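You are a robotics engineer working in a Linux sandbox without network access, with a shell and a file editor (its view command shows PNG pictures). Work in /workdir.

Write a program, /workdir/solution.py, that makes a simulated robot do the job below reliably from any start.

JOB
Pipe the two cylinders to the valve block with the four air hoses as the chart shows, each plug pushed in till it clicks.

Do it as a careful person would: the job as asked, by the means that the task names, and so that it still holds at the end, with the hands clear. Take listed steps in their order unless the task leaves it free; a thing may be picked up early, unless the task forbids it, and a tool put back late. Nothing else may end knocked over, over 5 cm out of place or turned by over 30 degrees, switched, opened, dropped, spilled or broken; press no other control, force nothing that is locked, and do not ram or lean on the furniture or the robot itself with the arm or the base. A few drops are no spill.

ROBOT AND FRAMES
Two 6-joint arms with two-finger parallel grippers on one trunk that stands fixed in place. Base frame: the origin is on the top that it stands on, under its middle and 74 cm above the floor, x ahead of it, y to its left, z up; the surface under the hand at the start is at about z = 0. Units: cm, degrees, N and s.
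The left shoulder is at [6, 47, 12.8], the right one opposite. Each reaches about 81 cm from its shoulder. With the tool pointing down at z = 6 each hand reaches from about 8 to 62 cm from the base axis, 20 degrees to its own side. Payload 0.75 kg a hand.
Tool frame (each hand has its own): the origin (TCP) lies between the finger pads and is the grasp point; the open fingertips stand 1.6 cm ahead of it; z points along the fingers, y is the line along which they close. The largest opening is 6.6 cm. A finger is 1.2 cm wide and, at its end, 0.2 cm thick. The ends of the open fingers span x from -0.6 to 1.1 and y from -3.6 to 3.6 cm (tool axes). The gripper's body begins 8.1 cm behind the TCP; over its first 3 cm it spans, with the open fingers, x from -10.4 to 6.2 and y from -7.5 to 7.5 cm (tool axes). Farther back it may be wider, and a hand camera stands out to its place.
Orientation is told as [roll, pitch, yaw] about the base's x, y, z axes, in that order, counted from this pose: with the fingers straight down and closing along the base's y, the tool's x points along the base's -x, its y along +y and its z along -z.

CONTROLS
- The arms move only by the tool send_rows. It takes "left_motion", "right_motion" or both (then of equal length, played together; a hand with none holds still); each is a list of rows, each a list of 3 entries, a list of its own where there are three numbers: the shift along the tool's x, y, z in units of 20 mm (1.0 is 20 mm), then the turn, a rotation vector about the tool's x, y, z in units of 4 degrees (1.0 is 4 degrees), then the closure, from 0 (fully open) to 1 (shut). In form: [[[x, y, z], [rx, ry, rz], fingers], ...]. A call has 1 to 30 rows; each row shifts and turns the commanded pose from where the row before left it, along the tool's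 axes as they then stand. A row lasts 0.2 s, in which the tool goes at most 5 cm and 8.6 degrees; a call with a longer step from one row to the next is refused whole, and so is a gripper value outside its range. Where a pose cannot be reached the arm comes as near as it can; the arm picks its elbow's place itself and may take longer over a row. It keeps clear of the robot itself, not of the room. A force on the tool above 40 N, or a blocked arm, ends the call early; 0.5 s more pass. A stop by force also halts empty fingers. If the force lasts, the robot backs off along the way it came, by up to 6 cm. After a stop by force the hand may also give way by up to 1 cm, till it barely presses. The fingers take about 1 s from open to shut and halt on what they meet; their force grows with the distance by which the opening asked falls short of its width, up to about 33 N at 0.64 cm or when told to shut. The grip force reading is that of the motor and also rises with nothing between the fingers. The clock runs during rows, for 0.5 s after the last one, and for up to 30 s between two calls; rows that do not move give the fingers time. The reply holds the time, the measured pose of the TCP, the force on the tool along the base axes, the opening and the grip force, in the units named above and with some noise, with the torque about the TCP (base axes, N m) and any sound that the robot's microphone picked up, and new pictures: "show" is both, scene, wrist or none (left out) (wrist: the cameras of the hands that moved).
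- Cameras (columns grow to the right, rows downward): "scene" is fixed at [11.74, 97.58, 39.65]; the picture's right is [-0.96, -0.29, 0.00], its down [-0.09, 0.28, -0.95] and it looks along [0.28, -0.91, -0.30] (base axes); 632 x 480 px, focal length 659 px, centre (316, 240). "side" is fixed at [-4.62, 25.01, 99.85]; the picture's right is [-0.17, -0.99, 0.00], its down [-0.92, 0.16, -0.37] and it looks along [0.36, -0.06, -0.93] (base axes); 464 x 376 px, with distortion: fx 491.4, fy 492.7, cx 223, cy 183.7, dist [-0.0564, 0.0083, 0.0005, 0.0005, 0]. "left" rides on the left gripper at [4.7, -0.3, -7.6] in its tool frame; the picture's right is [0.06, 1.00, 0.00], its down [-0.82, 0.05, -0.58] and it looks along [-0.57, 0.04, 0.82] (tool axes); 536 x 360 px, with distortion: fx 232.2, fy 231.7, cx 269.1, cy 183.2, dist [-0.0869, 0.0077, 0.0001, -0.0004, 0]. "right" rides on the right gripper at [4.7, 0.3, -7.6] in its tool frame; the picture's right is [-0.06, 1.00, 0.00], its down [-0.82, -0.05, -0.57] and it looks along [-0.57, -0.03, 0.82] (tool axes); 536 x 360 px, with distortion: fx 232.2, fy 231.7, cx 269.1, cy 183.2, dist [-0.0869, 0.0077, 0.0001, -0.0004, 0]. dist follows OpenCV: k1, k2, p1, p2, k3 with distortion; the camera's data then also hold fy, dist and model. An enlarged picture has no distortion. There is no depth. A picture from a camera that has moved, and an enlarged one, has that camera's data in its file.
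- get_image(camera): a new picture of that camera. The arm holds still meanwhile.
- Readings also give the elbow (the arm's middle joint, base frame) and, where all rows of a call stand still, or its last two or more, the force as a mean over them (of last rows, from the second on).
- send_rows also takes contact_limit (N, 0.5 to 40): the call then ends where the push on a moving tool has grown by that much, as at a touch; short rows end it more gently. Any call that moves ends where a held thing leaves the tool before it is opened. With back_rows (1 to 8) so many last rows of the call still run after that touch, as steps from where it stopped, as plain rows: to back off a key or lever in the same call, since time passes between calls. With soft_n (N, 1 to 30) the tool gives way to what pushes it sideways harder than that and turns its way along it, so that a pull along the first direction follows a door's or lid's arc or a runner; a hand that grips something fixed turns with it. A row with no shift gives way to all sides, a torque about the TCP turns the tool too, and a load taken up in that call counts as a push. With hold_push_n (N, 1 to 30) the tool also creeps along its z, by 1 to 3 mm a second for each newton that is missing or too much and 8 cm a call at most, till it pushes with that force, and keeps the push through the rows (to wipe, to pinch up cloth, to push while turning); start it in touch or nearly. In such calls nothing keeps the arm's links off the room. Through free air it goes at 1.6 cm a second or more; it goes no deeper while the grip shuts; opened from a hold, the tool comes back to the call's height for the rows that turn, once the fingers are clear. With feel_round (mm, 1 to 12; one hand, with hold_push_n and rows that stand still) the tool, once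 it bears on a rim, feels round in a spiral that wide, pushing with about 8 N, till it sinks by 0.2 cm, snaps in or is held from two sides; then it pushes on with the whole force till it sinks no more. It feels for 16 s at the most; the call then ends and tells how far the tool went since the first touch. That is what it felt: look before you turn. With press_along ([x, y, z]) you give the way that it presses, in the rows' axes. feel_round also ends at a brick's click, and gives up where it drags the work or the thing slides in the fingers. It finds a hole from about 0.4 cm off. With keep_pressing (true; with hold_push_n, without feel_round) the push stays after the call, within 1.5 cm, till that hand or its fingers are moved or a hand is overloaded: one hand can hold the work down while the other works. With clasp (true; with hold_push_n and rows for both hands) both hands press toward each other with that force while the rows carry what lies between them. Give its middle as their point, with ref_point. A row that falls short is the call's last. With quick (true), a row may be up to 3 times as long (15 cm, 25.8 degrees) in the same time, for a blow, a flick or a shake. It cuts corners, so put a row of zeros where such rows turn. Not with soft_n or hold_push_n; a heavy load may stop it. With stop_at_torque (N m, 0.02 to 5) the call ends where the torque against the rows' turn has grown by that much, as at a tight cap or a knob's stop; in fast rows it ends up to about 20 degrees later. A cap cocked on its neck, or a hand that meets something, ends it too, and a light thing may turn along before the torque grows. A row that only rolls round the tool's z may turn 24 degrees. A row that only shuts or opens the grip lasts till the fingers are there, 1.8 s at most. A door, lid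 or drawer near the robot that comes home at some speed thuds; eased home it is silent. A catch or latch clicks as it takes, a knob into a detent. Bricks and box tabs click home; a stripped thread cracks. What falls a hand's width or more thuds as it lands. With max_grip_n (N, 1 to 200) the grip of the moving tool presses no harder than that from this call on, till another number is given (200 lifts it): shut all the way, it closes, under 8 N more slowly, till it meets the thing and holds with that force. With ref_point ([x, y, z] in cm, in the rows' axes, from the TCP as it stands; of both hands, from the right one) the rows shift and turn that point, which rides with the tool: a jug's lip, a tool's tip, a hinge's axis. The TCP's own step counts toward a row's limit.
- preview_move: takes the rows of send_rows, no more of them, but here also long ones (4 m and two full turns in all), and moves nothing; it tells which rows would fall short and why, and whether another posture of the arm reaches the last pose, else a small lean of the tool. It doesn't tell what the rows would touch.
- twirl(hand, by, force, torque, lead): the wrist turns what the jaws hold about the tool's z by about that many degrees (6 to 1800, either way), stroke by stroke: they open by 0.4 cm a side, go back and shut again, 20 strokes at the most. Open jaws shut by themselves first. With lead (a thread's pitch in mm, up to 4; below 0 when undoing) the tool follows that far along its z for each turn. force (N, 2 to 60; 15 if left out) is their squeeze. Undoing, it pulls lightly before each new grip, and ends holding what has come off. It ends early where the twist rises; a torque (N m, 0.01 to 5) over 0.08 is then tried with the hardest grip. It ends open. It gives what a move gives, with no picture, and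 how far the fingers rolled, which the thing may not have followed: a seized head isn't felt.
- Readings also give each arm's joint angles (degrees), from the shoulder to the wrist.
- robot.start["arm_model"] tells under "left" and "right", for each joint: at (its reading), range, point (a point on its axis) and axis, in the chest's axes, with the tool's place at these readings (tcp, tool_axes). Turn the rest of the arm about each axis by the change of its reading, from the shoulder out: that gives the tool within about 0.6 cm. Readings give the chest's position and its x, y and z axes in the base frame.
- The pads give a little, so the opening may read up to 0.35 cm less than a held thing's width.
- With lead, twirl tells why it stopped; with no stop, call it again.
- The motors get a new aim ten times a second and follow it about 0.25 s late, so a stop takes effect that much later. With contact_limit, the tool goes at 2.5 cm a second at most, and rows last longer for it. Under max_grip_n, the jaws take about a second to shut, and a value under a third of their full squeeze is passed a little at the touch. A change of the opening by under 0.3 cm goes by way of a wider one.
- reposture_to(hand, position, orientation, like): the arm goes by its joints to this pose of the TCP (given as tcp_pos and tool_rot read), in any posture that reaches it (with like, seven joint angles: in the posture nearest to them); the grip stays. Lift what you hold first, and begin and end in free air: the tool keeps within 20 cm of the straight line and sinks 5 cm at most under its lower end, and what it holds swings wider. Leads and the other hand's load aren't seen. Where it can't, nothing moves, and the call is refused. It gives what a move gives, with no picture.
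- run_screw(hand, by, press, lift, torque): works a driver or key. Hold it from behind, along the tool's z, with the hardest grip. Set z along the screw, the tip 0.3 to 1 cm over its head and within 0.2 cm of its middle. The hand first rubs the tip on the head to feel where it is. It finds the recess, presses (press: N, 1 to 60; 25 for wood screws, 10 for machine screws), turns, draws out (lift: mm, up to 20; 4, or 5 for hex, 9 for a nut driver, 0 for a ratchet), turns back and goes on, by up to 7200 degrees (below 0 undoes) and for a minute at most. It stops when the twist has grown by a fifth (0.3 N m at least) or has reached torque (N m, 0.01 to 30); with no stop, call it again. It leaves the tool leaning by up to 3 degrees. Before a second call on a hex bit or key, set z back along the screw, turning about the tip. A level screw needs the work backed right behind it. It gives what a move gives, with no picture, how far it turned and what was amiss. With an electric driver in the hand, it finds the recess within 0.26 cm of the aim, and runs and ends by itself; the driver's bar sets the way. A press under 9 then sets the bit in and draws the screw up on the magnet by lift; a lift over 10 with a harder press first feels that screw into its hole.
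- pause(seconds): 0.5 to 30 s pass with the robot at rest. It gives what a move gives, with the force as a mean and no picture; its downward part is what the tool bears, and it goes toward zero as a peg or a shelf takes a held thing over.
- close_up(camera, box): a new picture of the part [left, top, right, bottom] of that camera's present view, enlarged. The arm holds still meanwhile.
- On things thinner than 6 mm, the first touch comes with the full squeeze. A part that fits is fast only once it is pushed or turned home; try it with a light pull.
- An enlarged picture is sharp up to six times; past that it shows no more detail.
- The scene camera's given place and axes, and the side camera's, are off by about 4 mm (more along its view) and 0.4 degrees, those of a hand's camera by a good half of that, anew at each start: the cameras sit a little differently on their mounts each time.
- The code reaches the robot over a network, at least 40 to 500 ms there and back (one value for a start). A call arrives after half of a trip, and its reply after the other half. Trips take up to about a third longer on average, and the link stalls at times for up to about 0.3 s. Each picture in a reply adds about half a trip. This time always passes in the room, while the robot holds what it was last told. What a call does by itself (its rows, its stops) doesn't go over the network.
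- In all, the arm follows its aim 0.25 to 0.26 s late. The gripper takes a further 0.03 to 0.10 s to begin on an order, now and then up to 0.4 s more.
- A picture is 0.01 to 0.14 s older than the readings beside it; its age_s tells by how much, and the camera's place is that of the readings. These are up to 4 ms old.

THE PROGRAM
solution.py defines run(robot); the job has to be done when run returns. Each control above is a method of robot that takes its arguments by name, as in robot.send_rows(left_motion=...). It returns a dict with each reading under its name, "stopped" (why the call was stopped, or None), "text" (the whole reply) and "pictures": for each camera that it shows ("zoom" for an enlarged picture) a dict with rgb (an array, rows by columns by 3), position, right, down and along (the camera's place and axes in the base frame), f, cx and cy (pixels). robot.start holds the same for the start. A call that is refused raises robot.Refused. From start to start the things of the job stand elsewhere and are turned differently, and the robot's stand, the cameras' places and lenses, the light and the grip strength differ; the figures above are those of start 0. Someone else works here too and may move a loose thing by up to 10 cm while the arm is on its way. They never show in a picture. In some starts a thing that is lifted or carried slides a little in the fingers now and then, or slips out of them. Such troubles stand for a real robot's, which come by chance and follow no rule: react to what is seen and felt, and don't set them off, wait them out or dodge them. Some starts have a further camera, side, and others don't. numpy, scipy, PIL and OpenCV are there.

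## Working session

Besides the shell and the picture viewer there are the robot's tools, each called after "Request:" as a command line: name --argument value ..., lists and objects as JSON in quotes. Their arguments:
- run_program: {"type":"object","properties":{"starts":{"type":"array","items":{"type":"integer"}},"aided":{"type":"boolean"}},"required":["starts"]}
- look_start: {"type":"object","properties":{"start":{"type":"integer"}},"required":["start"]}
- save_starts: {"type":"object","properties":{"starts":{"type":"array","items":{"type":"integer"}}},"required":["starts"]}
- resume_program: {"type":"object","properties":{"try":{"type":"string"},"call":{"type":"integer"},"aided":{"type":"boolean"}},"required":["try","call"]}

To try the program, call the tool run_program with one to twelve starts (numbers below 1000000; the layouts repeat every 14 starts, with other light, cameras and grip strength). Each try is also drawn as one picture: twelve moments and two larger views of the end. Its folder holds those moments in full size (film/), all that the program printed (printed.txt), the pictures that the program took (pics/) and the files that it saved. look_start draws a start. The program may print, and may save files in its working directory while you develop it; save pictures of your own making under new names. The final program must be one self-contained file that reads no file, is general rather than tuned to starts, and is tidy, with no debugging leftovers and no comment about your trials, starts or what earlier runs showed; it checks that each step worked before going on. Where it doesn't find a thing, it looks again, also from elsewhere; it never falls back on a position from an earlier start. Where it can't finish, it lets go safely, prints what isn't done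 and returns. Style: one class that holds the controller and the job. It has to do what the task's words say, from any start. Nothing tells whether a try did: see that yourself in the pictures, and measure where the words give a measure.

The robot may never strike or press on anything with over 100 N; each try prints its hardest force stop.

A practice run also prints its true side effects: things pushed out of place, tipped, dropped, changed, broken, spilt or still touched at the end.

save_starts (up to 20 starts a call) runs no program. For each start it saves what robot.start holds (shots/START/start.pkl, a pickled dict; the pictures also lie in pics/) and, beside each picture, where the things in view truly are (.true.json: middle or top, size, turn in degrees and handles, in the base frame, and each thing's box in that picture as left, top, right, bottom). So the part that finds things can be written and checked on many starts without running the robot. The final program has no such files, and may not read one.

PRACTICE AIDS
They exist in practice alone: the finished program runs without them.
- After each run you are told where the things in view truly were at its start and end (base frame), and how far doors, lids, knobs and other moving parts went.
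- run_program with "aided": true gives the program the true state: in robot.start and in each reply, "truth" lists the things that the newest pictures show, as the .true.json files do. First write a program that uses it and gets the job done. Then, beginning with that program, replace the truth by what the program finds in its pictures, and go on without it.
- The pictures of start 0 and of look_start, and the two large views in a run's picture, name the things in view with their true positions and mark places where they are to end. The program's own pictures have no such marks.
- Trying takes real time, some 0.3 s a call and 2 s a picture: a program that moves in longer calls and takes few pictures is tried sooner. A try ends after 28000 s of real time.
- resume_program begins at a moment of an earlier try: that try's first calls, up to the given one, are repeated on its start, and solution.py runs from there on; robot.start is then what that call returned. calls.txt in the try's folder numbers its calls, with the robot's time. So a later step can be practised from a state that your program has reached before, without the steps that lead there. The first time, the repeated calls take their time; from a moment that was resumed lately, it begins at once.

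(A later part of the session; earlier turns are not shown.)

```bash
cd /workdir; cp -r dev dev_057; cat dev/devlog.py; grep -n -v -E "^\S*\s*\S*\s*(push|sunk|haul|aim|down|port|held)" runs/057_start130/trace.txt | cut -c1-190 | head -230
```

```text
import sys,pickle,inspect,os
from p4_job import *
np.set_printoptions(precision=2,suppress=True,linewidth=170,legacy='1.25')
SKIP={'call','send','follow','line','shift','grip','nudge','travel','look','<lambda>','<genexpr>','<listcomp>'}
def overlay(v,fits,txt):
    im=np.clip((np.maximum(v.rgb,0)/255)**.7*255,0,255).astype(np.uint8).copy()
    for f in fits:
        for h in f.hulls: cv2.polylines(im,[(h*16).astype(np.int32)],True,(0,255,0),1,cv2.LINE_AA,4)
    cv2.putText(im,txt,(3,15),0,.5,(255,0,255),2);return im
def pack(o):
    o=dict(o);o['pictures']={k:dict(p,rgb=cv2.imencode('.jpg',p['rgb'],[cv2.IMWRITE_JPEG_QUALITY,98,cv2.IMWRITE_JPEG_SAMPLING_FACTOR,cv2.IMWRITE_JPEG_SAMPLING_FACTOR_444])[1]) for k,p in (o.get('pictures') or {}).items()};return o
class Logged:
    MAXT=10;MAXC=800
    log=[];fits=[]
    def note(s,*w,view=None,fits=()):
        print('    >',*w)
        if w[0]=='TROUBLE':
            s.ntr=getattr(s,'ntr',0)+1
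            if s.ntr>=s.MAXT: raise KeyboardInterrupt
        if view is not None: s.fits.append((len(s.log),w[0],cv2.imencode('.jpg',overlay(view,fits,f'{len(s.log)} {w[0]}')[...,::-1])[1]))
    def call(s,name,**k):
        st=[];f=sys._getframe(1)
        while f:
            if f.f_code.co_name not in SKIP and '/dev/' in f.f_code.co_filename: st.append(f.f_code.co_name)
            f=f.f_back
        if len(s.log)>s.MAXC: raise KeyboardInterrupt
        o=super().call(name,**k);o=dict(o);o['tag']='<'.join(st[:2]);o['call']=name;o['args']=k;o['cal']=s.calibration;o['seated']=dict(s.seated);o['chart']=s.chart;o['side']=s.side;s.log.append(o)
        ex=[l[:70] for l in o['text'].split('\n') if l.startswith(('heard','the left tool went'))]
        if 'left_tcp_pos' in o and name!='get_image':
            p,R=s.pose();print(len(s.log),o['tag'],o['time'],((p-s.origin)@s.plate_axes),'F',o[s.side+'_ft_force'],'w',o[s.side+'_gripper_width'],'R'*(s.side=='right'),(o['stopped'] or '')[:90],ex or '')
        else:
            T=o.get('truth') or [];P=s.where(HELD_CENTRE);tr=[t for t in T if t['name'].endswith('plug') and 'hose' in t['name']]
            ch=[(t['centre'],t['yaw']) for t in T if t['name']=='air line chart' and (abs(t['yaw']+90)>.5 or abs(t['centre'][1]-15)>.3)]
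            row=min((18.3,23.3,28.3),key=lambda r:abs(r-s.origin[0]));P=(P-s.origin)@s.plate_axes
            tr=sorted(((t['name'].split()[0],(np.array(t['centre'])-[row,15,0]).round(1),t['tilt']) for t in tr),key=lambda t:np.linalg.norm(t[1]-P))[:1]
            print(len(s.log),'PIC',o['tag'],*tr,ch or '',ex or '')
        return o
    def go(s):
        s.log.clear();s.fits.clear();out=sys.stdout;sys.stdout=open('trace.txt','w',buffering=1)
        try: s.run()
        except KeyboardInterrupt: print('ABORT')
        finally: sys.stdout=out;print(''.join([l[:150] for l in open('trace.txt') if any(w in l for w in('TROUBLE','DONE','ABORT','Not done'))][-6:]));pickle.dump([pack(o) for o in s.log],open('log.pkl','wb'));pickle.dump(s.fits,open('fits.pkl','wb'))
class X(Logged,Job): pass
1:1 survey<run 1.8 [  2.06 -54.96  25.07] F [2.6, 1.2, 1.9] w 6.6 R  
2:2 find_plate<survey 3.7 [-1.    2.04 29.71] F [-1.4, 4.4, -3.3] w 6.6   
3:3 PIC find_plate<survey ('yellow', array([11.5, 12.7,  0.6]), 90)  
5:4 find_plate<survey 5.7 [ 3.05  8.72 20.09] F [0.3, -0.4, 0.6] w 6.6   
6:5 PIC find_plate<survey ('yellow', array([11.5, 12.7,  0.6]), 90)  
8:6 find_plate<survey 7.5 [ 2.92 -5.9  19.75] F [-3.1, 6.2, -2.1] w 6.6   
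9:7 PIC find_plate<survey ('blue', array([ 15.5, -10.8,   0.7]), 91)  
11:8 find_plate<survey 10.0 [ 3.01  1.13 20.03] F [3.4, -3.0, 1.0] w 6.6   
12:9 PIC find_plate<survey ('yellow', array([11.5, 12.7,  0.6]), 90)  
14:10 find_plate<survey 12.6 [ 4.97  3.96 21.78] F [-3.5, 3.3, -2.0] w 6.6   
15:11 PIC find_plate<survey ('yellow', array([11.5, 12.7,  0.6]), 90)  
17:12 find_plate<survey 15.9 [-4.93  9.23 23.14] F [0.0, -2.9, 1.4] w 6.6   
18:13 PIC find_plate<survey ('yellow', array([11.5, 12.7,  0.6]), 90)  
20:14 find_plate<survey 17.3 [-12.18   9.88  28.73] F [1.3, 2.9, -1.9] w 6.6   
21:15 PIC find_plate<survey ('yellow', array([11.5, 12.7,  0.6]), 90)  
23:    > calibrated 7 0.33 [ 0.43 -0.26 -2.45  1.4  -2.29 -0.31 -0.08  0.41  0.06  0.07  0.   23.27 15.27  0.63]
24:16 read_chart<survey 19.8 [ 2.02  3.17 25.11] F [-0.4, -0.2, 2.1] w 6.6   
25:17 PIC read_chart<survey ('yellow', array([11.5, 12.7,  0.6]), 90)  
26:    > chart [25.4  0.   0. ] 0.67
27:18 caught_hoses<free_hoses 23.5 [10.   -5.11 24.08] F [-3.9, 4.2, -3.3] w 6.6   
28:19 PIC caught_hoses<free_hoses ('blue', array([ 15.5, -10.8,   0.7]), 91)  
29:20 caught_hoses<free_hoses 26.3 [15.08 24.   26.66] F [-0.6, 0.1, -2.5] w 6.6   
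30:21 PIC caught_hoses<free_hoses ('blue', array([15.4, 30. ,  0.7]), 91)  
31:    > traced [24.9   0.05  0.2 ] 26.1
32:    > edge red 1.18 2.3009977481852846 26.9733854928779
33:22 rest<try_freeing 29.3 [  1.1  -55.23  24.74] F [-1.7, -0.1, -3.6] w 6.6 R  
34:23 look_for_catch<try_freeing 31.3 [18.73  5.93 20.95] F [-5.2, 3.7, -2.9] w 6.6   
35:24 PIC look_for_catch<try_freeing ('yellow', array([11.5, 12.7,  0.6]), 90)  
36:    > traced [24.95 -0.1   0.3 ] 9.9
37:    > traced [24.95 -0.1   0.3 ] 9.9
38:    > catch 1.12 [-0.16  8.64  0.3 ]
39:    > pinch 3.5 7 [ -28.8    53.14   71.46 -111.58   61.93   99.05]
40:    > hold [22.57 -6.83  0.3 ] [ 0.02 -1.    0.  ] 1.518 1.4218803418803394
41:25 take_hose<draw_out 35.7 [22.89 -6.04  8.88] F [1.9, -0.1, 1.5] w 1.69   
42:26 take_hose<draw_out 37.5 [22.41 -6.28  3.85] F [1.3, -0.3, 2.5] w 1.69   
48:31 take_hose<draw_out 42.0 [22.52 -6.43  1.59] F [-2.6, 2.1, 2.1] w 0.18   
49:32 lead<relax 42.7 [22.53 -6.42  1.58] F [2.0, -0.6, 0.3] w 0.18   
50:33 take_hose<draw_out 43.6 [22.41 -6.24  2.27] F [-0.1, -0.9, -3.1] w 0.18   
51:    > leg 1.7 [31. 30. 86. 29. 76. 63.]
52:    > leg 2.0 [30. 29. 88. 22. 85. 42.]
53:    > leg 1.9 [ 29.  28.  94. -23.  80. -42.]
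54:34 tow<take_hose 50.2 [20.39 19.16  4.02] F [0.0, -0.5, 1.8] w 0.17   
55:35 hold_chart<draw_out 54.8 [ 25.22 -27.08  17.55] F [-3.0, -2.3, 0.6] w 6.6 R  
56:36 hold_chart<draw_out 56.9 [ 29.54 -26.97   8.95] F [-2.3, -1.1, 1.4] w 6.6 R  
57:37 hold_chart<draw_out 58.8 [ 30.38 -17.45   8.94] F [-5.4, -2.9, 2.1] w 6.6 R  
58:38 hold_chart<draw_out 60.4 [ 30.27 -17.14   9.02] F [-5.2, -3.1, 2.0] w 0.33 R  
59:39 lead<brace_chart 61.4 [ 30.26 -17.16   9.  ] F [-4.4, 5.2, 24.2] w 0.33 R  
123:71 lead<relax 86.4 [14.44 52.46  3.88] F [-1.2, -1.0, -2.3] w 0.21   
124:72 tow<draw_out 90.7 [10.66 30.75 39.62] F [-4.4, -0.2, -5.8] w 0.22   
125:73 lead<relax 91.7 [ 29.85 -16.74   9.1 ] F [-6.2, -4.6, 2.1] w 0.31 R  
126:74 slide_chart<leave_chart 92.5 [ 28.93 -17.32   9.  ] F [5.3, 3.0, -1.0] w 0.3 R  
127:75 lead<relax 93.2 [ 28.79 -17.16   9.09] F [-6.3, -2.9, 1.6] w 0.31 R  
128:76 leave_chart<draw_out 95.2 [ 28.77 -17.14   9.12] F [-0.4, -0.1, 0.7] w 6.55 R  
129:77 leave_chart<draw_out 97.2 [ 29.64 -26.97   8.25] F [5.9, 2.7, -4.0] w 6.55 R  
130:78 leave_chart<draw_out 98.7 [ 25.08 -27.05  18.22] F [5.2, 1.6, -3.0] w 6.55 R  
131:79 rest<leave_chart 103.3 [  0.81 -55.13  25.47] F [3.7, 1.6, 0.9] w 6.55 R  
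132:80 tow<draw_out 109.3 [ 19.18 -10.06   1.92] F [-4.2, 4.4, 2.0] w 0.22   
133:81 try_freeing<free_hose 110.3 [ 19.32 -10.1    1.85] F [-3.7, 2.1, 1.5] w 2.02   
134:82 try_freeing<free_hose 111.5 [ 19.34 -10.05   8.99] F [0.1, -0.9, -2.4] w 2.02   
135:83 rest<free_hose 112.4 [  1.15 -55.34  24.84] F [-1.3, -0.4, -1.6] w 6.55 R  
136:84 read_chart<restore_chart 117.9 [ 1.78  3.16 25.51] F [-0.1, -4.6, -0.8] w 6.59   
137:85 PIC read_chart<restore_chart ('yellow', array([12.7, 13.4,  0.7]), 90)  
138:    > chart [24.95  0.65 -2.9 ] 0.66
139:86 stray_hoses<gather 121.9 [13.36 19.15 28.67] F [-3.8, 2.5, -3.8] w 6.59   
140:87 PIC stray_hoses<gather ('yellow', array([12.7, 13.4,  0.7]), 90)  
141:    > entry LIFT DOWN (0.7628237568704103, -30)
142:88 sighted_plugs<find_plug 123.5 [13.05 18.96 28.98] F [1.3, -0.3, -2.4] w 6.59   
143:89 PIC sighted_plugs<find_plug ('yellow', array([12.7, 13.4,  0.7]), 90)  
144:    > plug 1.14 [20.67 29.05  0.65] 80 0 (0.0, True)
145:    > plug 0.96 [ 10.41 -11.43   1.45] -112 0 (0.9, True)
146:    > plug 0.63 [11.77 -8.62  0.65] 64 0 False
147:90 close_in<find_plug 128.0 [20.85 28.11  9.3 ] F [0.7, 0.1, 2.9] w 6.59   
148:91 PIC close_in<find_plug ('black', array([20.7, 28.8,  0.7]), 90)  
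149:    > near 0.99 [43.85 44.74  0.65] [0.03 1.   0.  ]
150:92 PIC measure_lying<close_in ('black', array([20.7, 28.8,  0.7]), 90)  
151:    > lying [43.6  44.35  0.48] [ 0.08  1.   -0.  ] 0.56 clutter [0. 0. 0.]
152:    > grasp 0.0 0 60 1
153:93 take<connect 130.0 [20.79 28.15  9.09] F [-1.9, -0.3, 0.2] w 2.02   
154:94 take<connect 131.8 [20.46 28.17  3.67] F [-0.1, -1.1, 2.6] w 2.02   
155:95 PIC measure_lying<take ('black', array([20.7, 28.8,  0.7]), 90)  
156:    > lying [43.64 44.35  0.39] [ 0.08  1.   -0.  ] 0.58 clutter [0. 0. 0.]
162:100 take<connect 136.2 [20.68 28.08  1.39] F [-1.9, 1.4, 1.7] w 1.16   
163:101 take<connect 137.4 [20.67 28.05  7.94] F [0.1, -1.3, -2.9] w 1.16   
164:102 PIC check_hold<take ('black', array([20.7, 28.7,  7.2]), 94)  
166:103 swing_tail<connect 144.5 [13.69 26.55 38.15] F [-2.8, 0.4, -5.6] w 1.16   
167:104 swing_tail<connect 146.5 [14.88 27.04 37.06] F [-2.5, 2.6, -5.1] w 1.16   
168:    > entry LIFT DOWN (0.6345132184374448, -30)
169:105 insert<connect 152.2 [  3.72 -14.72  15.99] F [0.9, -6.1, -1.9] w 1.16   
170:106 PIC check_hold<insert ('black', array([  4.4, -15.2,  15.3]), 2)  
172:    > entry LIFT DOWN (0.5818717562699738, -30)
173:107 insert<connect 153.9 [  4.74 -15.99   9.66] F [0.4, -1.0, 1.7] w 1.16   
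174:108 PIC sight_port<insert ('black', array([  5.4, -16.6,   9. ]), 2)  
177:109 creep<insert 155.3 [  4.81 -16.01   8.03] F [-0.7, 3.6, 1.6] w 1.16   
178:110 PIC sight_port<insert ('black', array([  5.5, -16.6,   7.3]), 1)  
181:111 creep<insert 156.5 [  4.96 -16.05   7.93] F [-0.5, 3.1, 0.7] w 1.16   
182:112 creep<insert 157.3 [  4.94 -15.97   7.83] F [0.3, -0.5, 1.2] w 1.16   
184:113 enter<insert 158.1 [  4.92 -15.98   7.31] F [0.0, 0.3, 3.8] w 1.16   
186:114 enter<insert 158.8 [  4.91 -15.98   7.19] F [0.5, -0.6, 4.7] w 1.16   
188:115 lead<bear 159.6 [  4.91 -15.98   6.97] F [-1.1, 0.8, 11.4] w 1.16   
190:116 lead<bear 160.4 [  4.87 -15.98   6.52] F [2.2, -4.4, 14.3] w 1.16   ['heard: snap']
192:117 lead<bear 161.1 [  4.87 -15.99   6.51] F [1.7, -1.0, 19.2] w 1.16   
194:    > RESULT LIFT DOWN True [ 0.  0. -1.] [ 0.    2.68  1.36  2.32 -0.54 -0.73]
195:118 lead<relax 161.9 [  4.88 -15.98   6.54] F [-1.6, 4.2, 2.9] w 1.16   
196:119 release<insert 162.9 [  4.89 -15.98   6.55] F [-0.2, 3.0, 0.2] w 2.41   
197:120 release<insert 164.1 [  1.91 -14.33   8.07] F [0.5, -5.1, -2.5] w 2.41   
198:121 release<insert 165.4 [  1.89 -14.21  16.95] F [0.1, -0.6, -2.9] w 2.41   
199:    > entry 4 (0.6146547506640649, -25)
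200:122 sighted_plugs<find_plug 168.9 [12.99 19.45 28.45] F [-4.4, 1.7, -2.0] w 6.59   
201:123 PIC sighted_plugs<find_plug ('yellow', array([16.2, 15.2,  0.7]), 90)  
202:    > plug 0.86 [19.67  9.32  0.65] 88 0 (0.0, True)
203:124 close_in<find_plug 173.0 [19.49  8.37  8.87] F [-4.6, 4.3, 0.3] w 6.59   
204:125 PIC close_in<find_plug ('black', array([19.8,  9.4,  1. ]), 82) [([57.8, 15.0, 13.3], -92.0)] 
205:    > near 0.98 [43.15 24.89  0.65] [0.31 0.95 0.  ]
206:126 PIC measure_lying<close_in ('black', array([19.8,  9.4,  1. ]), 82) [([57.8, 15.0, 13.3], -92.0)] 
207:    > lying [42.97 24.94  0.81] [ 0.28  0.96 -0.  ] 0.47 clutter [0.19 0.42 0.07]
208:127 part_hoses<close_in 175.3 [19.59  8.31  8.85] F [-4.7, 3.5, -1.3] w 0.71   
209:128 part_hoses<close_in 177.0 [18.78  5.85  4.15] F [0.1, -0.4, 1.6] w 0.71   
215:133 part_hoses<close_in 181.3 [18.81  5.77  1.8 ] F [-0.9, 1.5, 0.5] w 4.41   
216:134 part_hoses<close_in 182.3 [18.72  5.96  5.15] F [0.7, 0.1, -2.8] w 4.41   
217:135 close_in<find_plug 183.3 [19.68  8.62  8.81] F [5.1, -5.6, -0.7] w 6.6   
218:136 PIC close_in<find_plug ('black', array([19.4,  9.2,  1. ]), 95) [([57.8, 15.0, 13.3], -92.0)] 
219:    > near 0.87 [42.88 24.93  0.65] [0.17 0.98 0.  ]
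220:137 PIC measure_lying<close_in ('black', array([19.4,  9.2,  1. ]), 95) [([57.8, 15.0, 13.3], -92.0)] 
221:    > lying [42.55 24.74  0.75] [-0.01  1.    0.  ] 0.58 clutter [0.   0.38 0.29]
222:    > grasp 0.0 0 60 1
223:138 take<connect 185.4 [19.64  8.63  8.79] F [4.0, -4.0, -0.4] w 2.01   
224:139 take<connect 187.2 [19.35  8.53  4.3 ] F [-4.7, 3.6, -0.5] w 2.01   
225:140 PIC measure_lying<take ('black', array([19.4,  9.2,  1. ]), 95) [([57.8, 15.0, 13.3], -92.0)] 
226:    > lying [42.53 24.7   0.75] [-0.  1.  0.] 0.56 clutter [0.   0.37 0.26]
232:145 take<connect 191.6 [19.42  8.43  1.74] F [-4.5, 4.1, 0.2] w 1.16   
233:146 take<connect 192.7 [19.32  8.41  8.09] F [1.4, -0.5, -3.7] w 1.16   
234:147 PIC check_hold<take ('black', array([19.3,  9.2,  7.3]), 95) [([57.8, 15.0, 13.3], -92.0)] 
236:148 carries_other_hose<take 193.9 [16.94  8.35  9.47] F [4.8, -5.6, -1.1] w 1.16   
237:149 PIC check_hold<carries_other_hose ('black', array([16.9,  9.2,  8.7]), 95) [([57.8, 15.0, 13.3], -92.0)] 
239:150 carries_other_hose<take 195.2 [16.8   5.82 11.85] F [-4.6, 4.9, -1.0] w 1.16   
240:151 PIC check_hold<carries_other_hose ('black', array([16.8,  6.6, 11.1]), 95) [([57.8, 15.0, 13.3], -92.0)] 
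242:    > entry 4 (0.24924602152240316, -25)
243:    > entry 4 (0.24924602152240316, -25)
244:152 insert<connect 201.6 [-2.46 -3.85 16.82] F [-0.1, 0.4, 2.6] w 1.16   
245:153 PIC check_hold<insert ('black', array([-1.6, -4.3, 15.9]), 2)  
247:    > entry 4 (0.2817087727495491, -25)
248:154 insert<connect 203.5 [-0.85 -4.96  9.41] F [-0.9, -0.8, 1.0] w 1.15   
249:155 PIC sight_port<insert ('black', array([ 0. , -5.4,  8.6]), 4)  
252:156 insert<connect 204.7 [-0.88 -4.8   8.55] F [0.0, -1.1, 2.3] w 1.15   
253:157 creep<insert 205.4 [-0.84 -4.83  8.08] F [-0.3, 3.8, 1.5] w 1.15   
254:158 PIC sight_port<insert ('black', array([ 0. , -5.3,  7.3]), 1)  
257:159 creep<insert 206.6 [-0.84 -5.03  7.84] F [0.2, 4.3, 0.8] w 1.15   
258:160 creep<insert 207.4 [-0.86 -5.01  7.83] F [1.4, -4.0, -3.3] w 1.15   
259:161 creep<insert 208.2 [-0.87 -4.96  7.9 ] F [-0.7, -4.6, -2.9] w 1.15   
261:162 enter<insert 208.9 [-0.89 -4.9   7.41] F [2.2, -3.1, 4.8] w 1.15   
263:163 enter<insert 209.7 [-0.92 -4.9   7.31] F [1.5, -2.5, 5.7] w 1.15   
265:164 enter<insert 216.7 [-0.89 -4.91  6.77] F [-0.2, -0.8, 0.8] w 1.15  stopped in row 5 (left hand): it sank and bears again, or is held from two sides; the comm ['the left tool went sin
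266:    > FELT [ 0.02  0.02 -0.78]
267:165 lead<bear 217.5 [-0.91 -4.9   6.57] F [0.6, -1.9, 11.0] w 1.15   ['heard: snap']
269:166 lead<bear 218.3 [-0.94 -4.91  6.55] F [-0.4, -2.3, 17.8] w 1.15   
271:    > RESULT 4 True [-0.02  0.03 -1.  ] [-0.17  1.56  0.84  1.3  -1.08 -0.41]
272:167 lead<relax 219.1 [-0.92 -4.9   6.57] F [0.6, -0.8, 0.6] w 1.15   
273:168 release<insert 220.1 [-0.92 -4.9   6.57] F [-0.2, -0.8, 0.5] w 2.39   
274:169 release<insert 221.2 [-4.17 -3.3   8.06] F [-0.4, -4.0, -2.6] w 2.39   
275:170 release<insert 222.6 [-4.21 -3.25 16.91] F [-0.2, 0.5, -2.5] w 2.39   
276:171 stray_hoses<gather 226.3 [13.2  19.29 28.22] F [-3.6, 1.3, -3.2] w 6.57   
277:172 PIC stray_hoses<gather ('yellow', array([16.2, 15.2,  0.7]), 90)  
278:    > entry 2 (0.6146547506640649, -25)
279:173 sighted_plugs<find_plug 227.8 [12.91 18.83 29.03] F [2.2, -0.2, -1.6] w 6.57   
280:174 PIC sighted_plugs<find_plug ('yellow', array([16.2, 15.2,  0.7]), 90)  
281:    > plug 1.12 [16.21 15.08  0.65] 96 0 (0.0, True)
282:175 close_in<find_plug 231.7 [16.51 14.34  9.04] F [-0.6, 1.2, 1.8] w 6.57   
283:176 PIC close_in<find_plug ('yellow', array([16.2, 15.2,  0.7]), 90) [([57.8, 15.0, 13.3], -92.0)] 
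284:    > near 1.22 [39.18 30.75  0.65] [0.03 1.   0.  ]
285:177 PIC measure_lying<close_in ('yellow', array([16.2, 15.2,  0.7]), 90) [([57.8, 15.0, 13.3], -92.0)] 
286:    > lying [39.29 30.63  0.57] [-0.01  1.    0.  ] 1.0 clutter [0.01 0.   0.  ]
287:    > grasp 0.0 0 60 1
288:178 take<connect 233.4 [16.51 14.34  8.85] F [0.1, -0.7, 0.8] w 1.97   
289:179 take<connect 235.2 [16.29 14.23  3.91] F [0.8, 0.0, 1.7] w 1.97   
290:180 PIC measure_lying<take ('yellow', array([16.2, 15.2,  0.7]), 90) [([57.8, 15.0, 13.3], -92.0)] 
291:    > lying [39.31 30.66  0.56] [-0.  1. -0.] 0.97 clutter [0. 0. 0.]
297:185 take<connect 239.5 [16.36 14.38  1.43] F [-4.1, 2.8, 1.0] w 1.17   
298:186 take<connect 240.7 [16.25 14.46  7.97] F [0.1, -0.4, -2.9] w 1.17   
299:187 PIC check_hold<take ('yellow', array([16.2, 15.2,  7.2]), 91) [([57.8, 15.0, 13.3], -92.0)] 
301:188 carries_other_hose<take 241.8 [13.95 14.3   9.13] F [4.7, -3.0, -1.4] w 1.17   
302:189 PIC check_hold<carries_other_hose ('yellow', array([13.8, 15.1,  8.3]), 90) [([57.8, 15.0, 13.3], -92.0)] 
304:190 swing_tail<connect 248.8 [12.57 26.86 38.59] F [-3.0, 0.6, -5.2] w 1.17   
305:191 swing_tail<connect 252.0 [16.63 27.7  37.28] F [-3.8, 2.1, -3.8] w 1.17   
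306:    > entry 2 (0.3962352890693617, -25)
307:192 insert<connect 256.6 [-2.18  3.25 16.57] F [0.3, 0.2, 1.8] w 1.17   
308:193 PIC check_hold<insert ('yellow', array([-1.3,  2.8, 15.7]), 2)  
310:    > entry 2 (0.43361711368957534, -25)
311:194 insert<connect 258.3 [-0.86  2.3   9.51] F [-0.2, -1.4, 2.5] w 1.17   
312:195 PIC sight_port<insert ('yellow', array([0. , 1.8, 8.7]), 4)  
315:196 creep<insert 259.4 [-0.77  2.21  7.98] F [-0.3, 3.0, 1.7] w 1.17   
316:197 PIC sight_port<insert ('yellow', array([0.1, 1.7, 7.1]), 2)  
320:198 enter<insert 260.5 [-0.81  2.2   7.34] F [-1.7, 5.1, 5.8] w 1.17   
322:199 enter<insert 264.3 [-0.8   2.16  6.79] F [1.9, -1.8, -1.1] w 1.17  stopped in row 5 (left hand): it sank and bears again, or is held from two sides; the comm ['the left tool went sin
323:    > FELT [ 0.02 -0.01 -0.8 ]
324:200 lead<bear 265.1 [-0.82  2.19  6.64] F [0.4, -0.8, 12.3] w 1.17   
326:201 lead<bear 265.8 [-0.83  2.19  6.62] F [0.1, -1.0, 15.8] w 1.17   
328:    > RESULT 2 True [-0.    0.02 -0.96] [-0.1   1.36  0.66  1.39 -0.81 -0.3 ]
329:202 lead<relax 266.6 [-0.81  2.2   6.65] F [-1.7, 2.1, 3.6] w 1.16   
330:203 release<insert 267.6 [-0.81  2.23  6.62] F [-0.5, 0.0, -0.1] w 2.35   
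331:204 release<insert 268.9 [-3.96  3.68  8.5 ] F [0.4, -3.9, -2.2] w 2.35   
332:205 release<insert 270.0 [-3.89  3.83 17.43] F [0.7, 0.5, -2.0] w 2.35   
333:    > entry LIFT UP (2.237041789876592, -35)
334:206 sighted_plugs<find_plug 273.7 [13.09 18.97 28.39] F [-3.2, 1.8, -2.7] w 6.61   
335:207 PIC sighted_plugs<find_plug ('red', array([17.9, 22. ,  0.7]), 90)  
336:    > plug 1.06 [17.3  25.51  0.65] 80 0 (0.0, True)
337:208 close_in<find_plug 278.1 [17.14 24.55  8.79] F [0.1, -0.3, 3.7] w 6.61   
338:209 PIC close_in<find_plug ('yellow', array([17.5, 25.5,  0.9]), 77)  
339:    > near 1.19 [40.34 41.1   0.65] [0.17 0.98 0.  ]
340:210 PIC measure_lying<close_in ('yellow', array([17.5, 25.5,  0.9]), 77)  
341:    > lying [40.42 40.98  0.95] [ 0.19  0.98 -0.  ] 0.88 clutter [0.17 0.   0.58]
342:211 part_hoses<close_in 280.0 [17.15 24.58  8.71] F [-0.4, 0.5, 2.0] w 0.73   
343:212 part_hoses<close_in 281.8 [17.86 27.9   4.31] F [0.6, -1.1, 2.4] w 0.73   
349:217 part_hoses<close_in 286.1 [18.01 27.88  1.92] F [-2.9, 1.0, 1.3] w 4.47   
350:218 part_hoses<close_in 287.1 [17.95 27.9   5.67] F [0.3, 0.0, -2.8] w 4.47   
351:219 close_in<find_plug 288.2 [17.23 24.94  8.74] F [1.0, 0.8, -3.0] w 6.59   
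352:220 PIC close_in<find_plug ('yellow', array([17.5, 25.5,  0.9]), 77)  
353:    > near 1.23 [40.4  41.12  0.65] [0.17 0.98 0.  ]
354:221 PIC measure_lying<close_in ('yellow', array([17.5, 25.5,  0.9]), 77)  
355:    > lying [40.42 40.99  0.99] [ 0.19  0.98 -0.  ] 0.86 clutter [0.17 0.   0.59]
356:222 part_hoses<close_in 290.0 [17.32 24.84  8.88] F [-1.5, -0.3, -2.4] w 0.77   
357:223 part_hoses<close_in 291.8 [16.86 21.91  4.46] F [1.4, -0.8, 1.9] w 0.77   
362:227 part_hoses<close_in 295.5 [17.03 21.91  2.16] F [-1.3, 0.4, 1.7] w 4.39   
363:228 part_hoses<close_in 296.4 [16.95 21.91  5.86] F [-0.1, 0.2, -2.6] w 4.39   
364:229 close_in<find_plug 297.5 [17.27 24.74  8.78] F [5.1, -2.6, -1.0] w 6.61   
365:230 PIC close_in<find_plug ('yellow', array([17.3, 26.1,  0.7]), 90)  
366:    > near 1.2 [40.25 41.76  0.65] [0.17 0.98 0.  ]
367:231 PIC measure_lying<close_in ('yellow', array([17.3, 26.1,  0.7]), 90)  
368:    > lying [40.28 41.63  0.66] [0.2  0.98 0.  ] 0.98 clutter [0.21 0.   0.25]
369:232 part_hoses<close_in 299.2 [17.23 24.86  8.8 ] F [4.4, -1.3, -1.4] w 0.68   
370:233 part_hoses<close_in 301.2 [17.75 28.55  4.03] F [0.6, -0.6, 2.4] w 0.68   
```

View /workdir/runs/057_start130/film.png

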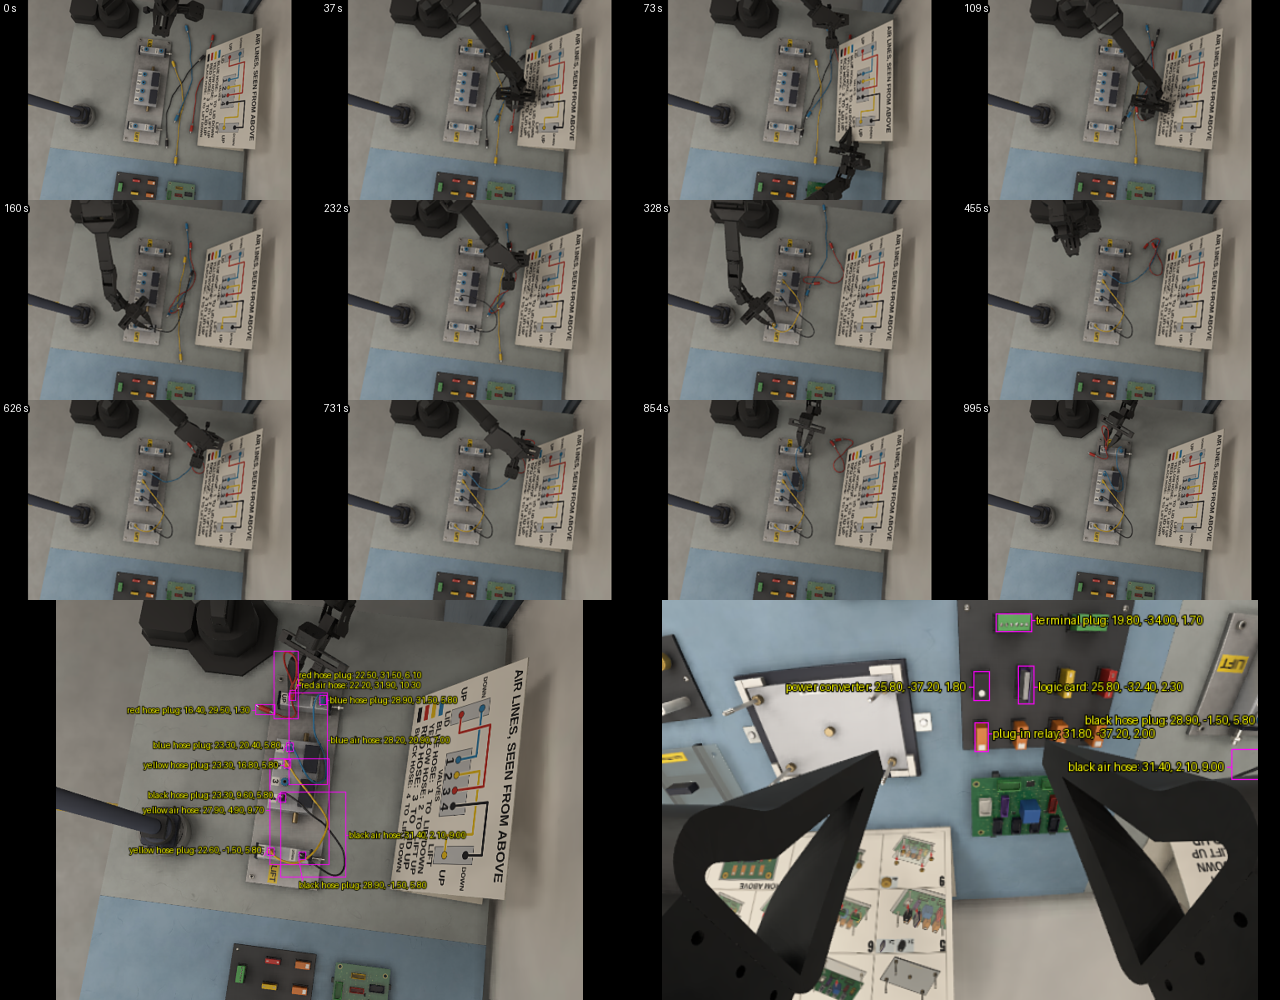

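```bash
cd /workdir; awk 'NR>400' runs/057_start130/trace.txt | grep -E "TROUBLE|RESULT|> (plug|near|grasp|held|STRAY|check)|stopped in|heard|swing_tail|lay_down" | cut -c1-200
```

```text
    > held [ 0.04  0.01 -0.11] 60.0 0.5 [ 0.62  0.5  -0.11  0.95] 
    > held [ 0.05  0.01 -0.12] 59.2 0.8 [ 0.63  0.61 -0.13  0.96] 
    > held [ 0.05  0.   -0.11] 59.9 1.1 [ 0.67  0.37 -0.12  0.97] 
    > held [ 0.05  0.   -0.12] 59.6 0.9 [ 0.7   0.61 -0.13  0.97] 
267 enter<insert 344.6 [ -1.39 -15.85   6.67] F [-0.4, -0.5, -0.8] w 1.16  stopped in row 5 (left hand): it sank and bears again, or is held from two sides; the comm ['the left tool went since the fir
    > RESULT LIFT UP True [ 0.02 -0.01 -0.99] [-0.11  2.13  1.13  1.6  -0.75 -0.23]
    > plug 1.17 [12.95 40.11  0.65] 104 0 (0.0, True)
    > plug 0.92 [10.38 -0.23  1.45] -104 0 (0.9, True)
    > near 1.21 [35.87 55.4   0.65] [-0.24  0.97  0.  ]
    > grasp 0.0 0 60 1
    > held [0.16 0.01 0.02] 61.3 0.5 [ 0.59  0.35 -0.06  0.98] 
292 swing_tail<connect 376.2 [16.7  28.55 37.7 ] F [-3.1, 0.3, -3.7] w 1.15   
293 swing_tail<connect 377.6 [18.59 29.77 36.96] F [-4.2, 0.3, -4.2] w 1.14   
    > held [0.16 0.01 0.02] 62.9 0.7 [ 0.58  0.63 -0.07  0.97] 
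    > held [0.15 0.   0.05] 63.4 1.1 [ 0.64  0.37 -0.03  0.95] 
    > held [0.16 0.01 0.01] 62.6 0.8 [ 0.57  0.56 -0.07  0.96] 
306 lead<bear 391.3 [-0.95  5.79  6.7 ] F [-0.3, -2.2, 13.7] w 1.14   ['heard: snap']
    > RESULT 1 True [-0.07  0.04 -0.96] [-0.12  1.5   0.82  2.07 -1.19 -1.39]
    > plug 0.87 [19.48 23.98  0.65] 88 0 (0.0, True)
    > near 1.0 [42.54 39.37  0.65] [0.17 0.98 0.  ]
    > near 1.04 [42.58 39.39  0.65] [0.17 0.98 0.  ]
    > near 0.53 [44.13 39.27  0.65] [0.17 0.98 0.  ]
    > plug 0.64 [16.95  9.99  0.65] 56 0 False
    > plug 0.69 [21.06 23.87  0.65] -96 0 False
    > check LID DOWN [False, False] 44
    > check LID DOWN [False, False] 44
    > check LID DOWN [False, False] 45
    > check LID DOWN [False, False] 44
    > check 1 [True, True] 44
    > held [ 0.82 -0.1  -0.78] 69.4 -1.2 [ 0.38  0.29 -1.08  0.93] 
    > TROUBLE the plug has slipped in the fingers
    > plug 0.63 [17.44 11.    0.65] 64 0 False
    > plug 0.63 [21.01 23.81  0.65] 88 0 False
    > plug 0.7 [21.11 23.8   0.65] -96 0 (0.0, True)
    > near 0 [44.12 39.3   0.65] [-0.1  -0.99  0.  ]
    > check LID DOWN [False, False] 44
    > check LID DOWN [False, False] 45
    > check LID DOWN [False, False] 45
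    > check LID DOWN [False, False] 44
    > check 1 [True, True] 45
    > held [-0.02  0.01  0.04] 65.3 -0.4 [0.66 0.38 0.04 0.97] 
412 lead<bear 540.9 [-0.63  4.74  8.53] F [1.0, -1.3, -2.3] w 1.18   ['heard: pop']
    > held [-0.01  0.01  0.13] 69.9 0.1 [0.7  0.62 0.12 0.97] 
417 swing_tail<replug 550.4 [18.86 30.2  36.18] F [-4.3, 1.0, -5.5] w 1.16   
    > held [0.09 0.01 0.39] 79.3 0.2 [0.46 0.6  0.3  0.94] 
    > held [0.08 0.   0.43] 78.4 0.5 [0.58 0.39 0.33 0.94] {'yellow'}
    > held [0.06 0.01 0.46] 78.5 0.3 [0.62 0.59 0.37 0.96] 
432 lead<bear 581.8 [-2.29  6.06  5.32] F [-0.1, -0.9, -3.2] w 0.04  stopped in row 1 (left hand): the force on the tool passed its limit at 40 N (the readings 
    > TROUBLE stopped in row 1 (left hand): the force on the tool passed its limit at 40 N (the readings are from after the stop); the commanded pose is now the measured one
At 582 s: stopped in row 1 (left hand): the force on the tool passed its limit at 40 N (the readings are from after the stop); the commanded pose is now the measured one
    > plug 0.81 [21.59 24.64  0.65] 80 0 (0.0, True)
    > near 0.98 [44.61 40.29  0.65] [0.31 0.95 0.  ]
    > near 1.0 [44.51 40.25  0.65] [0.17 0.98 0.  ]
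    > near 1.17 [45.71 39.79  0.65] [0.17 0.98 0.  ]
    > near 1.1 [45.44 39.34  0.65] [0.17 0.98 0.  ]
    > grasp 0.0 0 60 1
    > held [-0.01  0.03  0.13] 57.8 1.2 [0.56 0.55 0.12 0.97] {'red'}
    > held [-0.01  0.03  0.13] 57.5 1.3 [0.58 0.53 0.12 0.97] {'red'}
    > held [-0.01  0.02  0.13] 57.7 1.1 [0.56 0.56 0.11 0.96] {'red'}
    > held [-0.01  0.02  0.12] 57.6 1.3 [0.55 0.51 0.11 0.96] {'red'}
    > TROUBLE another hose was taken along
    > plug 1.04 [21.08 21.84  0.65] 80 0 (0.0, True)
    > near 1.16 [44.13 37.27  0.65] [0.17 0.98 0.  ]
    > near 1.18 [44.93 37.22  0.65] [0.03 1.   0.  ]
    > grasp 0.8 0 60 1
    > held [0.18 0.02 0.01] 56.2 0.3 [ 0.52  0.53 -0.08  0.97] {'red'}
    > held [0.18 0.02 0.  ] 56.4 0.2 [ 0.48  0.5  -0.09  0.97] {'red'}
    > held [0.18 0.02 0.01] 56.0 0.4 [ 0.57  0.62 -0.08  0.97] {'red'}
    > held [0.17 0.02 0.03] 55.7 0.2 [ 0.54  0.51 -0.06  0.97] {'red'}
    > TROUBLE another hose was taken along
    > plug 1.12 [21.4  19.86  0.65] 88 0 (0.0, True)
    > near 1.15 [44.43 35.32  0.65] [0.03 1.   0.  ]
    > near 1.18 [44.78 35.36  0.65] [0.03 1.   0.  ]
    > near 1.17 [45.96 35.73  0.65] [0.17 0.98 0.  ]
    > near 1.2 [46.18 35.98  0.65] [0.17 0.98 0.  ]
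    > grasp 0.8 0 60 1
    > held [-0.07  0.01  0.2 ] 54.4 1.6 [0.57 0.56 0.2  0.96] {'red'}
    > held [-0.06  0.01  0.19] 55.8 1.1 [0.57 0.45 0.2  0.97] {'red'}
    > held [-0.07  0.02  0.21] 55.1 1.1 [0.59 0.46 0.21 0.97] {'red'}
    > held [-0.06  0.02  0.17] 53.3 1.0 [0.53 0.56 0.17 0.95] {'red'}
    > TROUBLE another hose was taken along
    > plug 1.13 [22.26 18.3   0.65] 80 0 (0.0, True)
    > near 1.18 [45.22 33.92  0.65] [0.17 0.98 0.  ]
    > near 1.19 [45.11 33.88  0.65] [0.17 0.98 0.  ]
    > near 1.22 [45.07 33.7   0.65] [0.17 0.98 0.  ]
    > near 1.21 [44.85 33.87  0.65] [0.03 1.   0.  ]
    > grasp 0.4 0 60 1
    > held [ 0.07  0.02 -0.12] 61.3 0.5 [ 0.56  0.57 -0.14  0.97] {'red'}
    > held [ 0.08  0.01 -0.12] 62.6 0.7 [ 0.53  0.49 -0.14  0.98] {'red'}
    > held [ 0.08  0.02 -0.12] 62.7 0.6 [ 0.53  0.47 -0.14  0.98] {'red'}
    > held [ 0.07  0.02 -0.13] 61.5 0.4 [ 0.56  0.49 -0.15  0.97] 
647 swing_tail<connect 801.5 [13.11 26.6  38.36] F [0.1, 0.8, -2.9] w 1.15   
648 swing_tail<connect 804.7 [18.55 29.99 36.97] F [-4.1, 2.2, -5.0] w 1.16   
    > held [ 0.03  0.01 -0.01] 61.3 -0.2 [ 0.63  0.65 -0.03  0.97] 
    > held [0.02 0.01 0.  ] 61.0 -0.1 [ 0.54  0.34 -0.01  0.95] 
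    > held [ 0.03  0.01 -0.02] 61.4 -0.3 [ 0.56  0.59 -0.03  0.97] 
659 lead<bear 816.5 [-0.87  5.77  6.62] F [2.5, -4.5, 13.6] w 1.18   ['heard: snap']
    > RESULT 1 True [-0.03  0.   -0.95] [-0.01  1.72  1.02  2.37 -0.94 -1.08]
    > plug 1.13 [14.7  24.29  0.65] 112 0 (0.0, True)
    > plug 0.71 [16.59 21.23  0.65] -72 0 (0.0, True)
    > near 1.22 [37.74 39.9   0.65] [-0.37  0.93  0.  ]
    > grasp 0.0 0 60 1
    > held [0.16 0.01 0.02] 58.7 -0.6 [ 0.59  0.62 -0.06  0.98] 
    > held [ 0.18 -0.   -0.01] 59.7 -0.6 [ 0.39  0.51 -0.09  0.93] {'red', 'yellow'}
    > held [ 0.18  0.01 -0.05] 57.1 -0.7 [ 0.46  0.31 -0.13  0.94] 
    > held [ 0.18  0.   -0.02] 59.0 -0.5 [ 0.45  0.56 -0.1   0.93] 
696 lead<bear 855.1 [ 5.84 17.66  6.69] F [3.9, -2.9, 16.1] w 1.18   ['heard: snap']
    > RESULT LID DOWN True [-0.03  0.02 -1.06] [ 0.26  1.54  0.46 -2.8  -0.57  1.13]
    > plug 1.19 [18.57 23.32  0.65] 128 0 (1.9, True)
    > plug 0.94 [20.99 25.22  0.65] -176 0 (0.0, True)
    > plug 0.64 [24.68 26.14  0.65] 24 0 False
    > plug 0.63 [21.57 19.45  0.65] 96 0 False
    > near 1.17 [41.55 38.82  0.65] [-0.62  0.79  0.  ]
    > grasp 2.0 -12 65 1
    > held [0.04 0.01 0.02] 62.4 0.1 [ 0.62  0.63 -0.    0.99] 
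718 swing_tail<connect 886.1 [16.63 27.89 38.46] F [-3.8, -0.5, -3.8] w 1.15   
719 swing_tail<connect 887.8 [24.88 31.09 37.02] F [-5.2, 0.6, -5.2] w 1.15   
    > held [0.03 0.02 0.07] 68.7 -0.1 [0.61 0.47 0.05 0.96] 
    > held [0.03 0.01 0.06] 69.7 0.0 [0.63 0.38 0.04 0.95] 
    > held [0.04 0.02 0.04] 70.3 -0.0 [0.61 0.53 0.01 0.95] 
738 lead<bear 908.1 [-0.17 17.74  6.42] F [2.2, -2.4, 18.2] w 1.15   ['heard: snap']
    > RESULT LID UP True [-0.06  0.05 -1.02] [ 0.45  1.13  0.26 -2.13 -1.17  1.13]
    > plug 0.94 [-3.22 14.16  1.45] 176 0 None
    > plug 0.87 [-7.31 23.45  0.65] 144 0 (4.4, True)
    > near 0.2 [19.93 29.25  1.45] [-1.    0.07  0.  ]
    > plug 0.99 [-3.07 14.1   1.45] 176 0 None
    > plug 0.7 [-1.72 23.46  1.45] -80 0 False
    > plug 0.66 [  2.35 -38.49   0.65] 176 0 False
    > plug 0.64 [-6.5  29.46  0.65] 128 0 False
    > plug 0.94 [-3.06 14.04  1.45] 176 0 None
    > check 3 [False, False] 44
    > check 3 [False, False] 44
    > check 3 [False, False] 44
    > check 3 [False, False] 44
    > check 3 [False, False] 44
    > check LID UP [True, True] 44
    > held [ 0.32 -0.   -0.04] 63.1 0.3 [ 0.52  0.4  -0.19  0.99] {'blue'}
782 lead<bear 969.6 [-0.38 17.15  7.85] F [-4.8, 7.5, -4.7] w 1.2   ['heard: pop']
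    > held [ 0.53  0.01 -0.12] 64.0 -0.4 [ 0.56  0.58 -0.37  0.97] 
787 swing_tail<replug 979.1 [25.11 30.95 36.3 ] F [-6.2, 1.0, -4.8] w 1.19   
    > held [ 0.56  0.   -0.14] 62.6 0.1 [ 0.46  0.58 -0.4   0.98] 
    > held [ 0.55 -0.   -0.12] 61.8 0.3 [ 0.53  0.34 -0.38  0.98] 
    > held [ 0.56  0.01 -0.11] 63.8 -0.0 [ 0.55  0.54 -0.37  0.97] 
```

```bash
cd /workdir; ls runs/057_start130/film; grep -n -E "^(42[0-9]|43[0-5]) |^    > (push|sunk|FELT|aim|port)" runs/057_start130/trace.txt | awk -F: '$1>600 && $1<720' | cut -c1-210 | tail -50; grep -E "^7[0-9][0-9] PIC" runs/057_start130/trace.txt | cut -c1-120
```

```text
00_0s.png
01_37s.png
02_73s.png
03_109s.png
04_160s.png
05_232s.png
06_328s.png
07_455s.png
08_626s.png
09_731s.png
10_854s.png
11_995s.png
642:420 insert<replug 556.8 [-1.49  5.94  9.07] F [0.2, 2.7, 1.3] w 1.15   
643:421 PIC sight_port<insert ('blue', array([0. , 5.4, 8.5]), 5)  
645:    > port [-0.17  0.01 -0.02] 0.58 tip [ 0.25 -0.14  1.79] tilt [  0.16  -4.56 -56.82]
646:422 creep<insert 558.0 [-1.72  5.65  8.09] F [0.1, 2.4, 2.0] w 1.15   
647:423 PIC sight_port<insert ('blue', array([-0.3,  5.2,  7.5]), 3)  
649:    > port [-0.1   0.   -0.02] 0.72 tip [ 0.01 -0.34  0.82] tilt [  0.62  -2.49 -56.94]
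650:424 creep<insert 559.2 [-1.75  5.72  7.53] F [-0.3, -1.4, 1.9] w 1.15   
651:425 creep<insert 560.0 [-1.76  5.7   7.55] F [-0.5, -2.4, -5.0] w 1.15   
652:426 creep<insert 560.8 [-1.78  5.79  7.61] F [-1.5, -2.6, -5.0] w 1.15   
653:    > aim [-0.04 -0.15  0.34]
654:427 enter<insert 561.6 [-1.83  5.86  7.22] F [1.8, -1.7, 9.9] w 1.15   
655:    > sunk [-0.05 -0.03 -0.03]
656:428 enter<insert 578.3 [-2.05  5.98  6.53] F [-0.3, 1.5, 8.2] w 1.15   ['the left tool went since the first touch: [-0.25, 0.11, -0.69]']
657:    > FELT [-0.27  0.14 -0.73]
658:429 lead<bear 579.1 [-2.06  5.97  6.5 ] F [-1.9, 1.5, 21.0] w 1.15   
659:    > push 8 [-0.26  0.13 -0.74] [ 0.06  0.4  -0.01 -0.16  0.36  0.14] False
660:430 lead<bear 579.9 [-2.08  5.97  6.28] F [-0.7, -0.1, 23.6] w 1.16   
661:    > push 12 [-0.28  0.15 -0.96] [ 0.11  0.93  0.06 -0.39  0.31  0.35] False
662:431 lead<bear 580.8 [-2.13  6.03  6.01] F [0.5, -0.2, 23.8] w 1.16   
663:    > push 15 [-0.33  0.23 -1.23] [ 0.27  1.62  0.03 -0.29  0.32  0.28] False
664:432 lead<bear 581.8 [-2.29  6.06  5.32] F [-0.1, -0.9, -3.2] w 0.04  stopped in row 1 (left hand): the force on the tool passed its limit at 40 N (the readings 
667:433 lead<relax 582.6 [-2.28  6.07  5.35] F [-1.8, -1.0, -4.4] w 0.04   
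668:434 let_go<connect 583.8 [-2.15  6.19  5.5 ] F [-0.8, 0.2, -4.4] w 2.38   
669:435 let_go<connect 584.7 [-2.15  6.07 11.8 ] F [-0.4, -1.9, -2.4] w 2.38   
703 PIC sighted_plugs<find_plug ('blue', array([ 5.6, 16.5,  5.8]), 1)  
705 PIC close_in<find_plug ('red', array([18.6, 23.3,  0.7]), 90)  
706 PIC measure_lying<close_in ('red', array([18.6, 23.3,  0.7]), 90)  
709 PIC measure_lying<take ('red', array([18.6, 23.3,  0.7]), 90)  
717 PIC check_hold<take ('red', array([18.7, 23.4,  7.2]), 91)  
722 PIC check_hold<insert ('red', array([ 0.3, 17.9, 15.6]), 9)  
724 PIC sight_port<insert ('red', array([-1.2, 16.2,  8.7]), 9)  
727 PIC sight_port<insert ('red', array([-0.4, 16.4,  7.3]), 5)  
745 PIC sighted_plugs<find_plug ('blue', array([ 5.6, 16.5,  5.8]), 1)  
747 PIC sighted_plugs<find_plug ('blue', array([ 5.6, 16.5,  5.8]), 1)  
749 PIC sighted_plugs<find_plug ('blue', array([0. , 5.4, 5.8]), 2)  
751 PIC sighted_plugs<find_plug ('red', array([-0.8, 16.5,  5.8]), 1)  
753 PIC close_in<find_plug ('red', array([-0.8, 16.5,  5.8]), 1)  
755 PIC sighted_plugs<find_plug ('black', array([ 0. , -5.4,  5.8]), 0)  
757 PIC sighted_plugs<find_plug ('blue', array([ 5.6, 16.5,  5.8]), 1)  
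759 PIC sighted_plugs<find_plug ('blue', array([0. , 5.4, 5.8]), 2)  
761 PIC check_port<connect ('red', array([-0.8, 16.5,  5.8]), 1)  
763 PIC check_port<connect ('red', array([-0.8, 16.5,  5.8]), 1)  
765 PIC check_port<connect ('blue', array([0. , 5.4, 5.8]), 2)  
767 PIC check_port<connect ('blue', array([ 5.6, 16.5,  5.8]), 1)  
769 PIC check_port<connect ('blue', array([ 5.6, 16.5,  5.8]), 1)  
771 PIC check_port<connect ('blue', array([ 5.6, 16.5,  5.8]), 1)  
777 PIC check_hold<take_standing ('red', array([-0.8, 16.4,  5.8]), 2)  
786 PIC check_hold<replug ('red', array([-1. , 16.4,  7.9]), 9)  
790 PIC check_hold<insert ('red', array([ 0.2, 18. , 15.6]), 2)  
792 PIC sight_port<insert ('red', array([-1.3, 16.3,  8.7]), 8)  
794 PIC sight_port<insert ('red', array([-0.8, 16.4,  7.3]), 4)  
```

```bash
cd /workdir/dev; python multi.py 3 057_start130:313,720,749,751,753,755,761,790,794 2>&1 | tail -3; cat multi.py
```

```text
    o=L[int(c)-1];im=list(o['pictures'].values())[0]['rgb'].copy()
                     ~~~~~~~~~~~~~~~~~~~~~~~~~~~~^^^
IndexError: list index out of range
import sys
from off2 import *
ims=[];cache={}
for a in sys.argv[2:]:
    run,cs=a.split(':');L=cache.setdefault(run,None) or logof(run);cache[run]=L
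    for c in cs.split(','):
        o=L[int(c)-1];im=list(o['pictures'].values())[0]['rgb'].copy()
        im=np.clip((im/255.)**.7*255,0,255).astype(np.uint8)
        cv2.putText(im,f"{run[4:]} {c} {o['tag']}",(3,15),0,.5,(255,0,255),2);ims.append(im)
mont(ims,int(sys.argv[1]),'/workdir/v/a.png')
```

```bash
cd /workdir/dev; python multi.py 3 057_start130:703,745,749,751,753,755,761,769,790 2>&1 | tail -3
```

```text
(no output)
```

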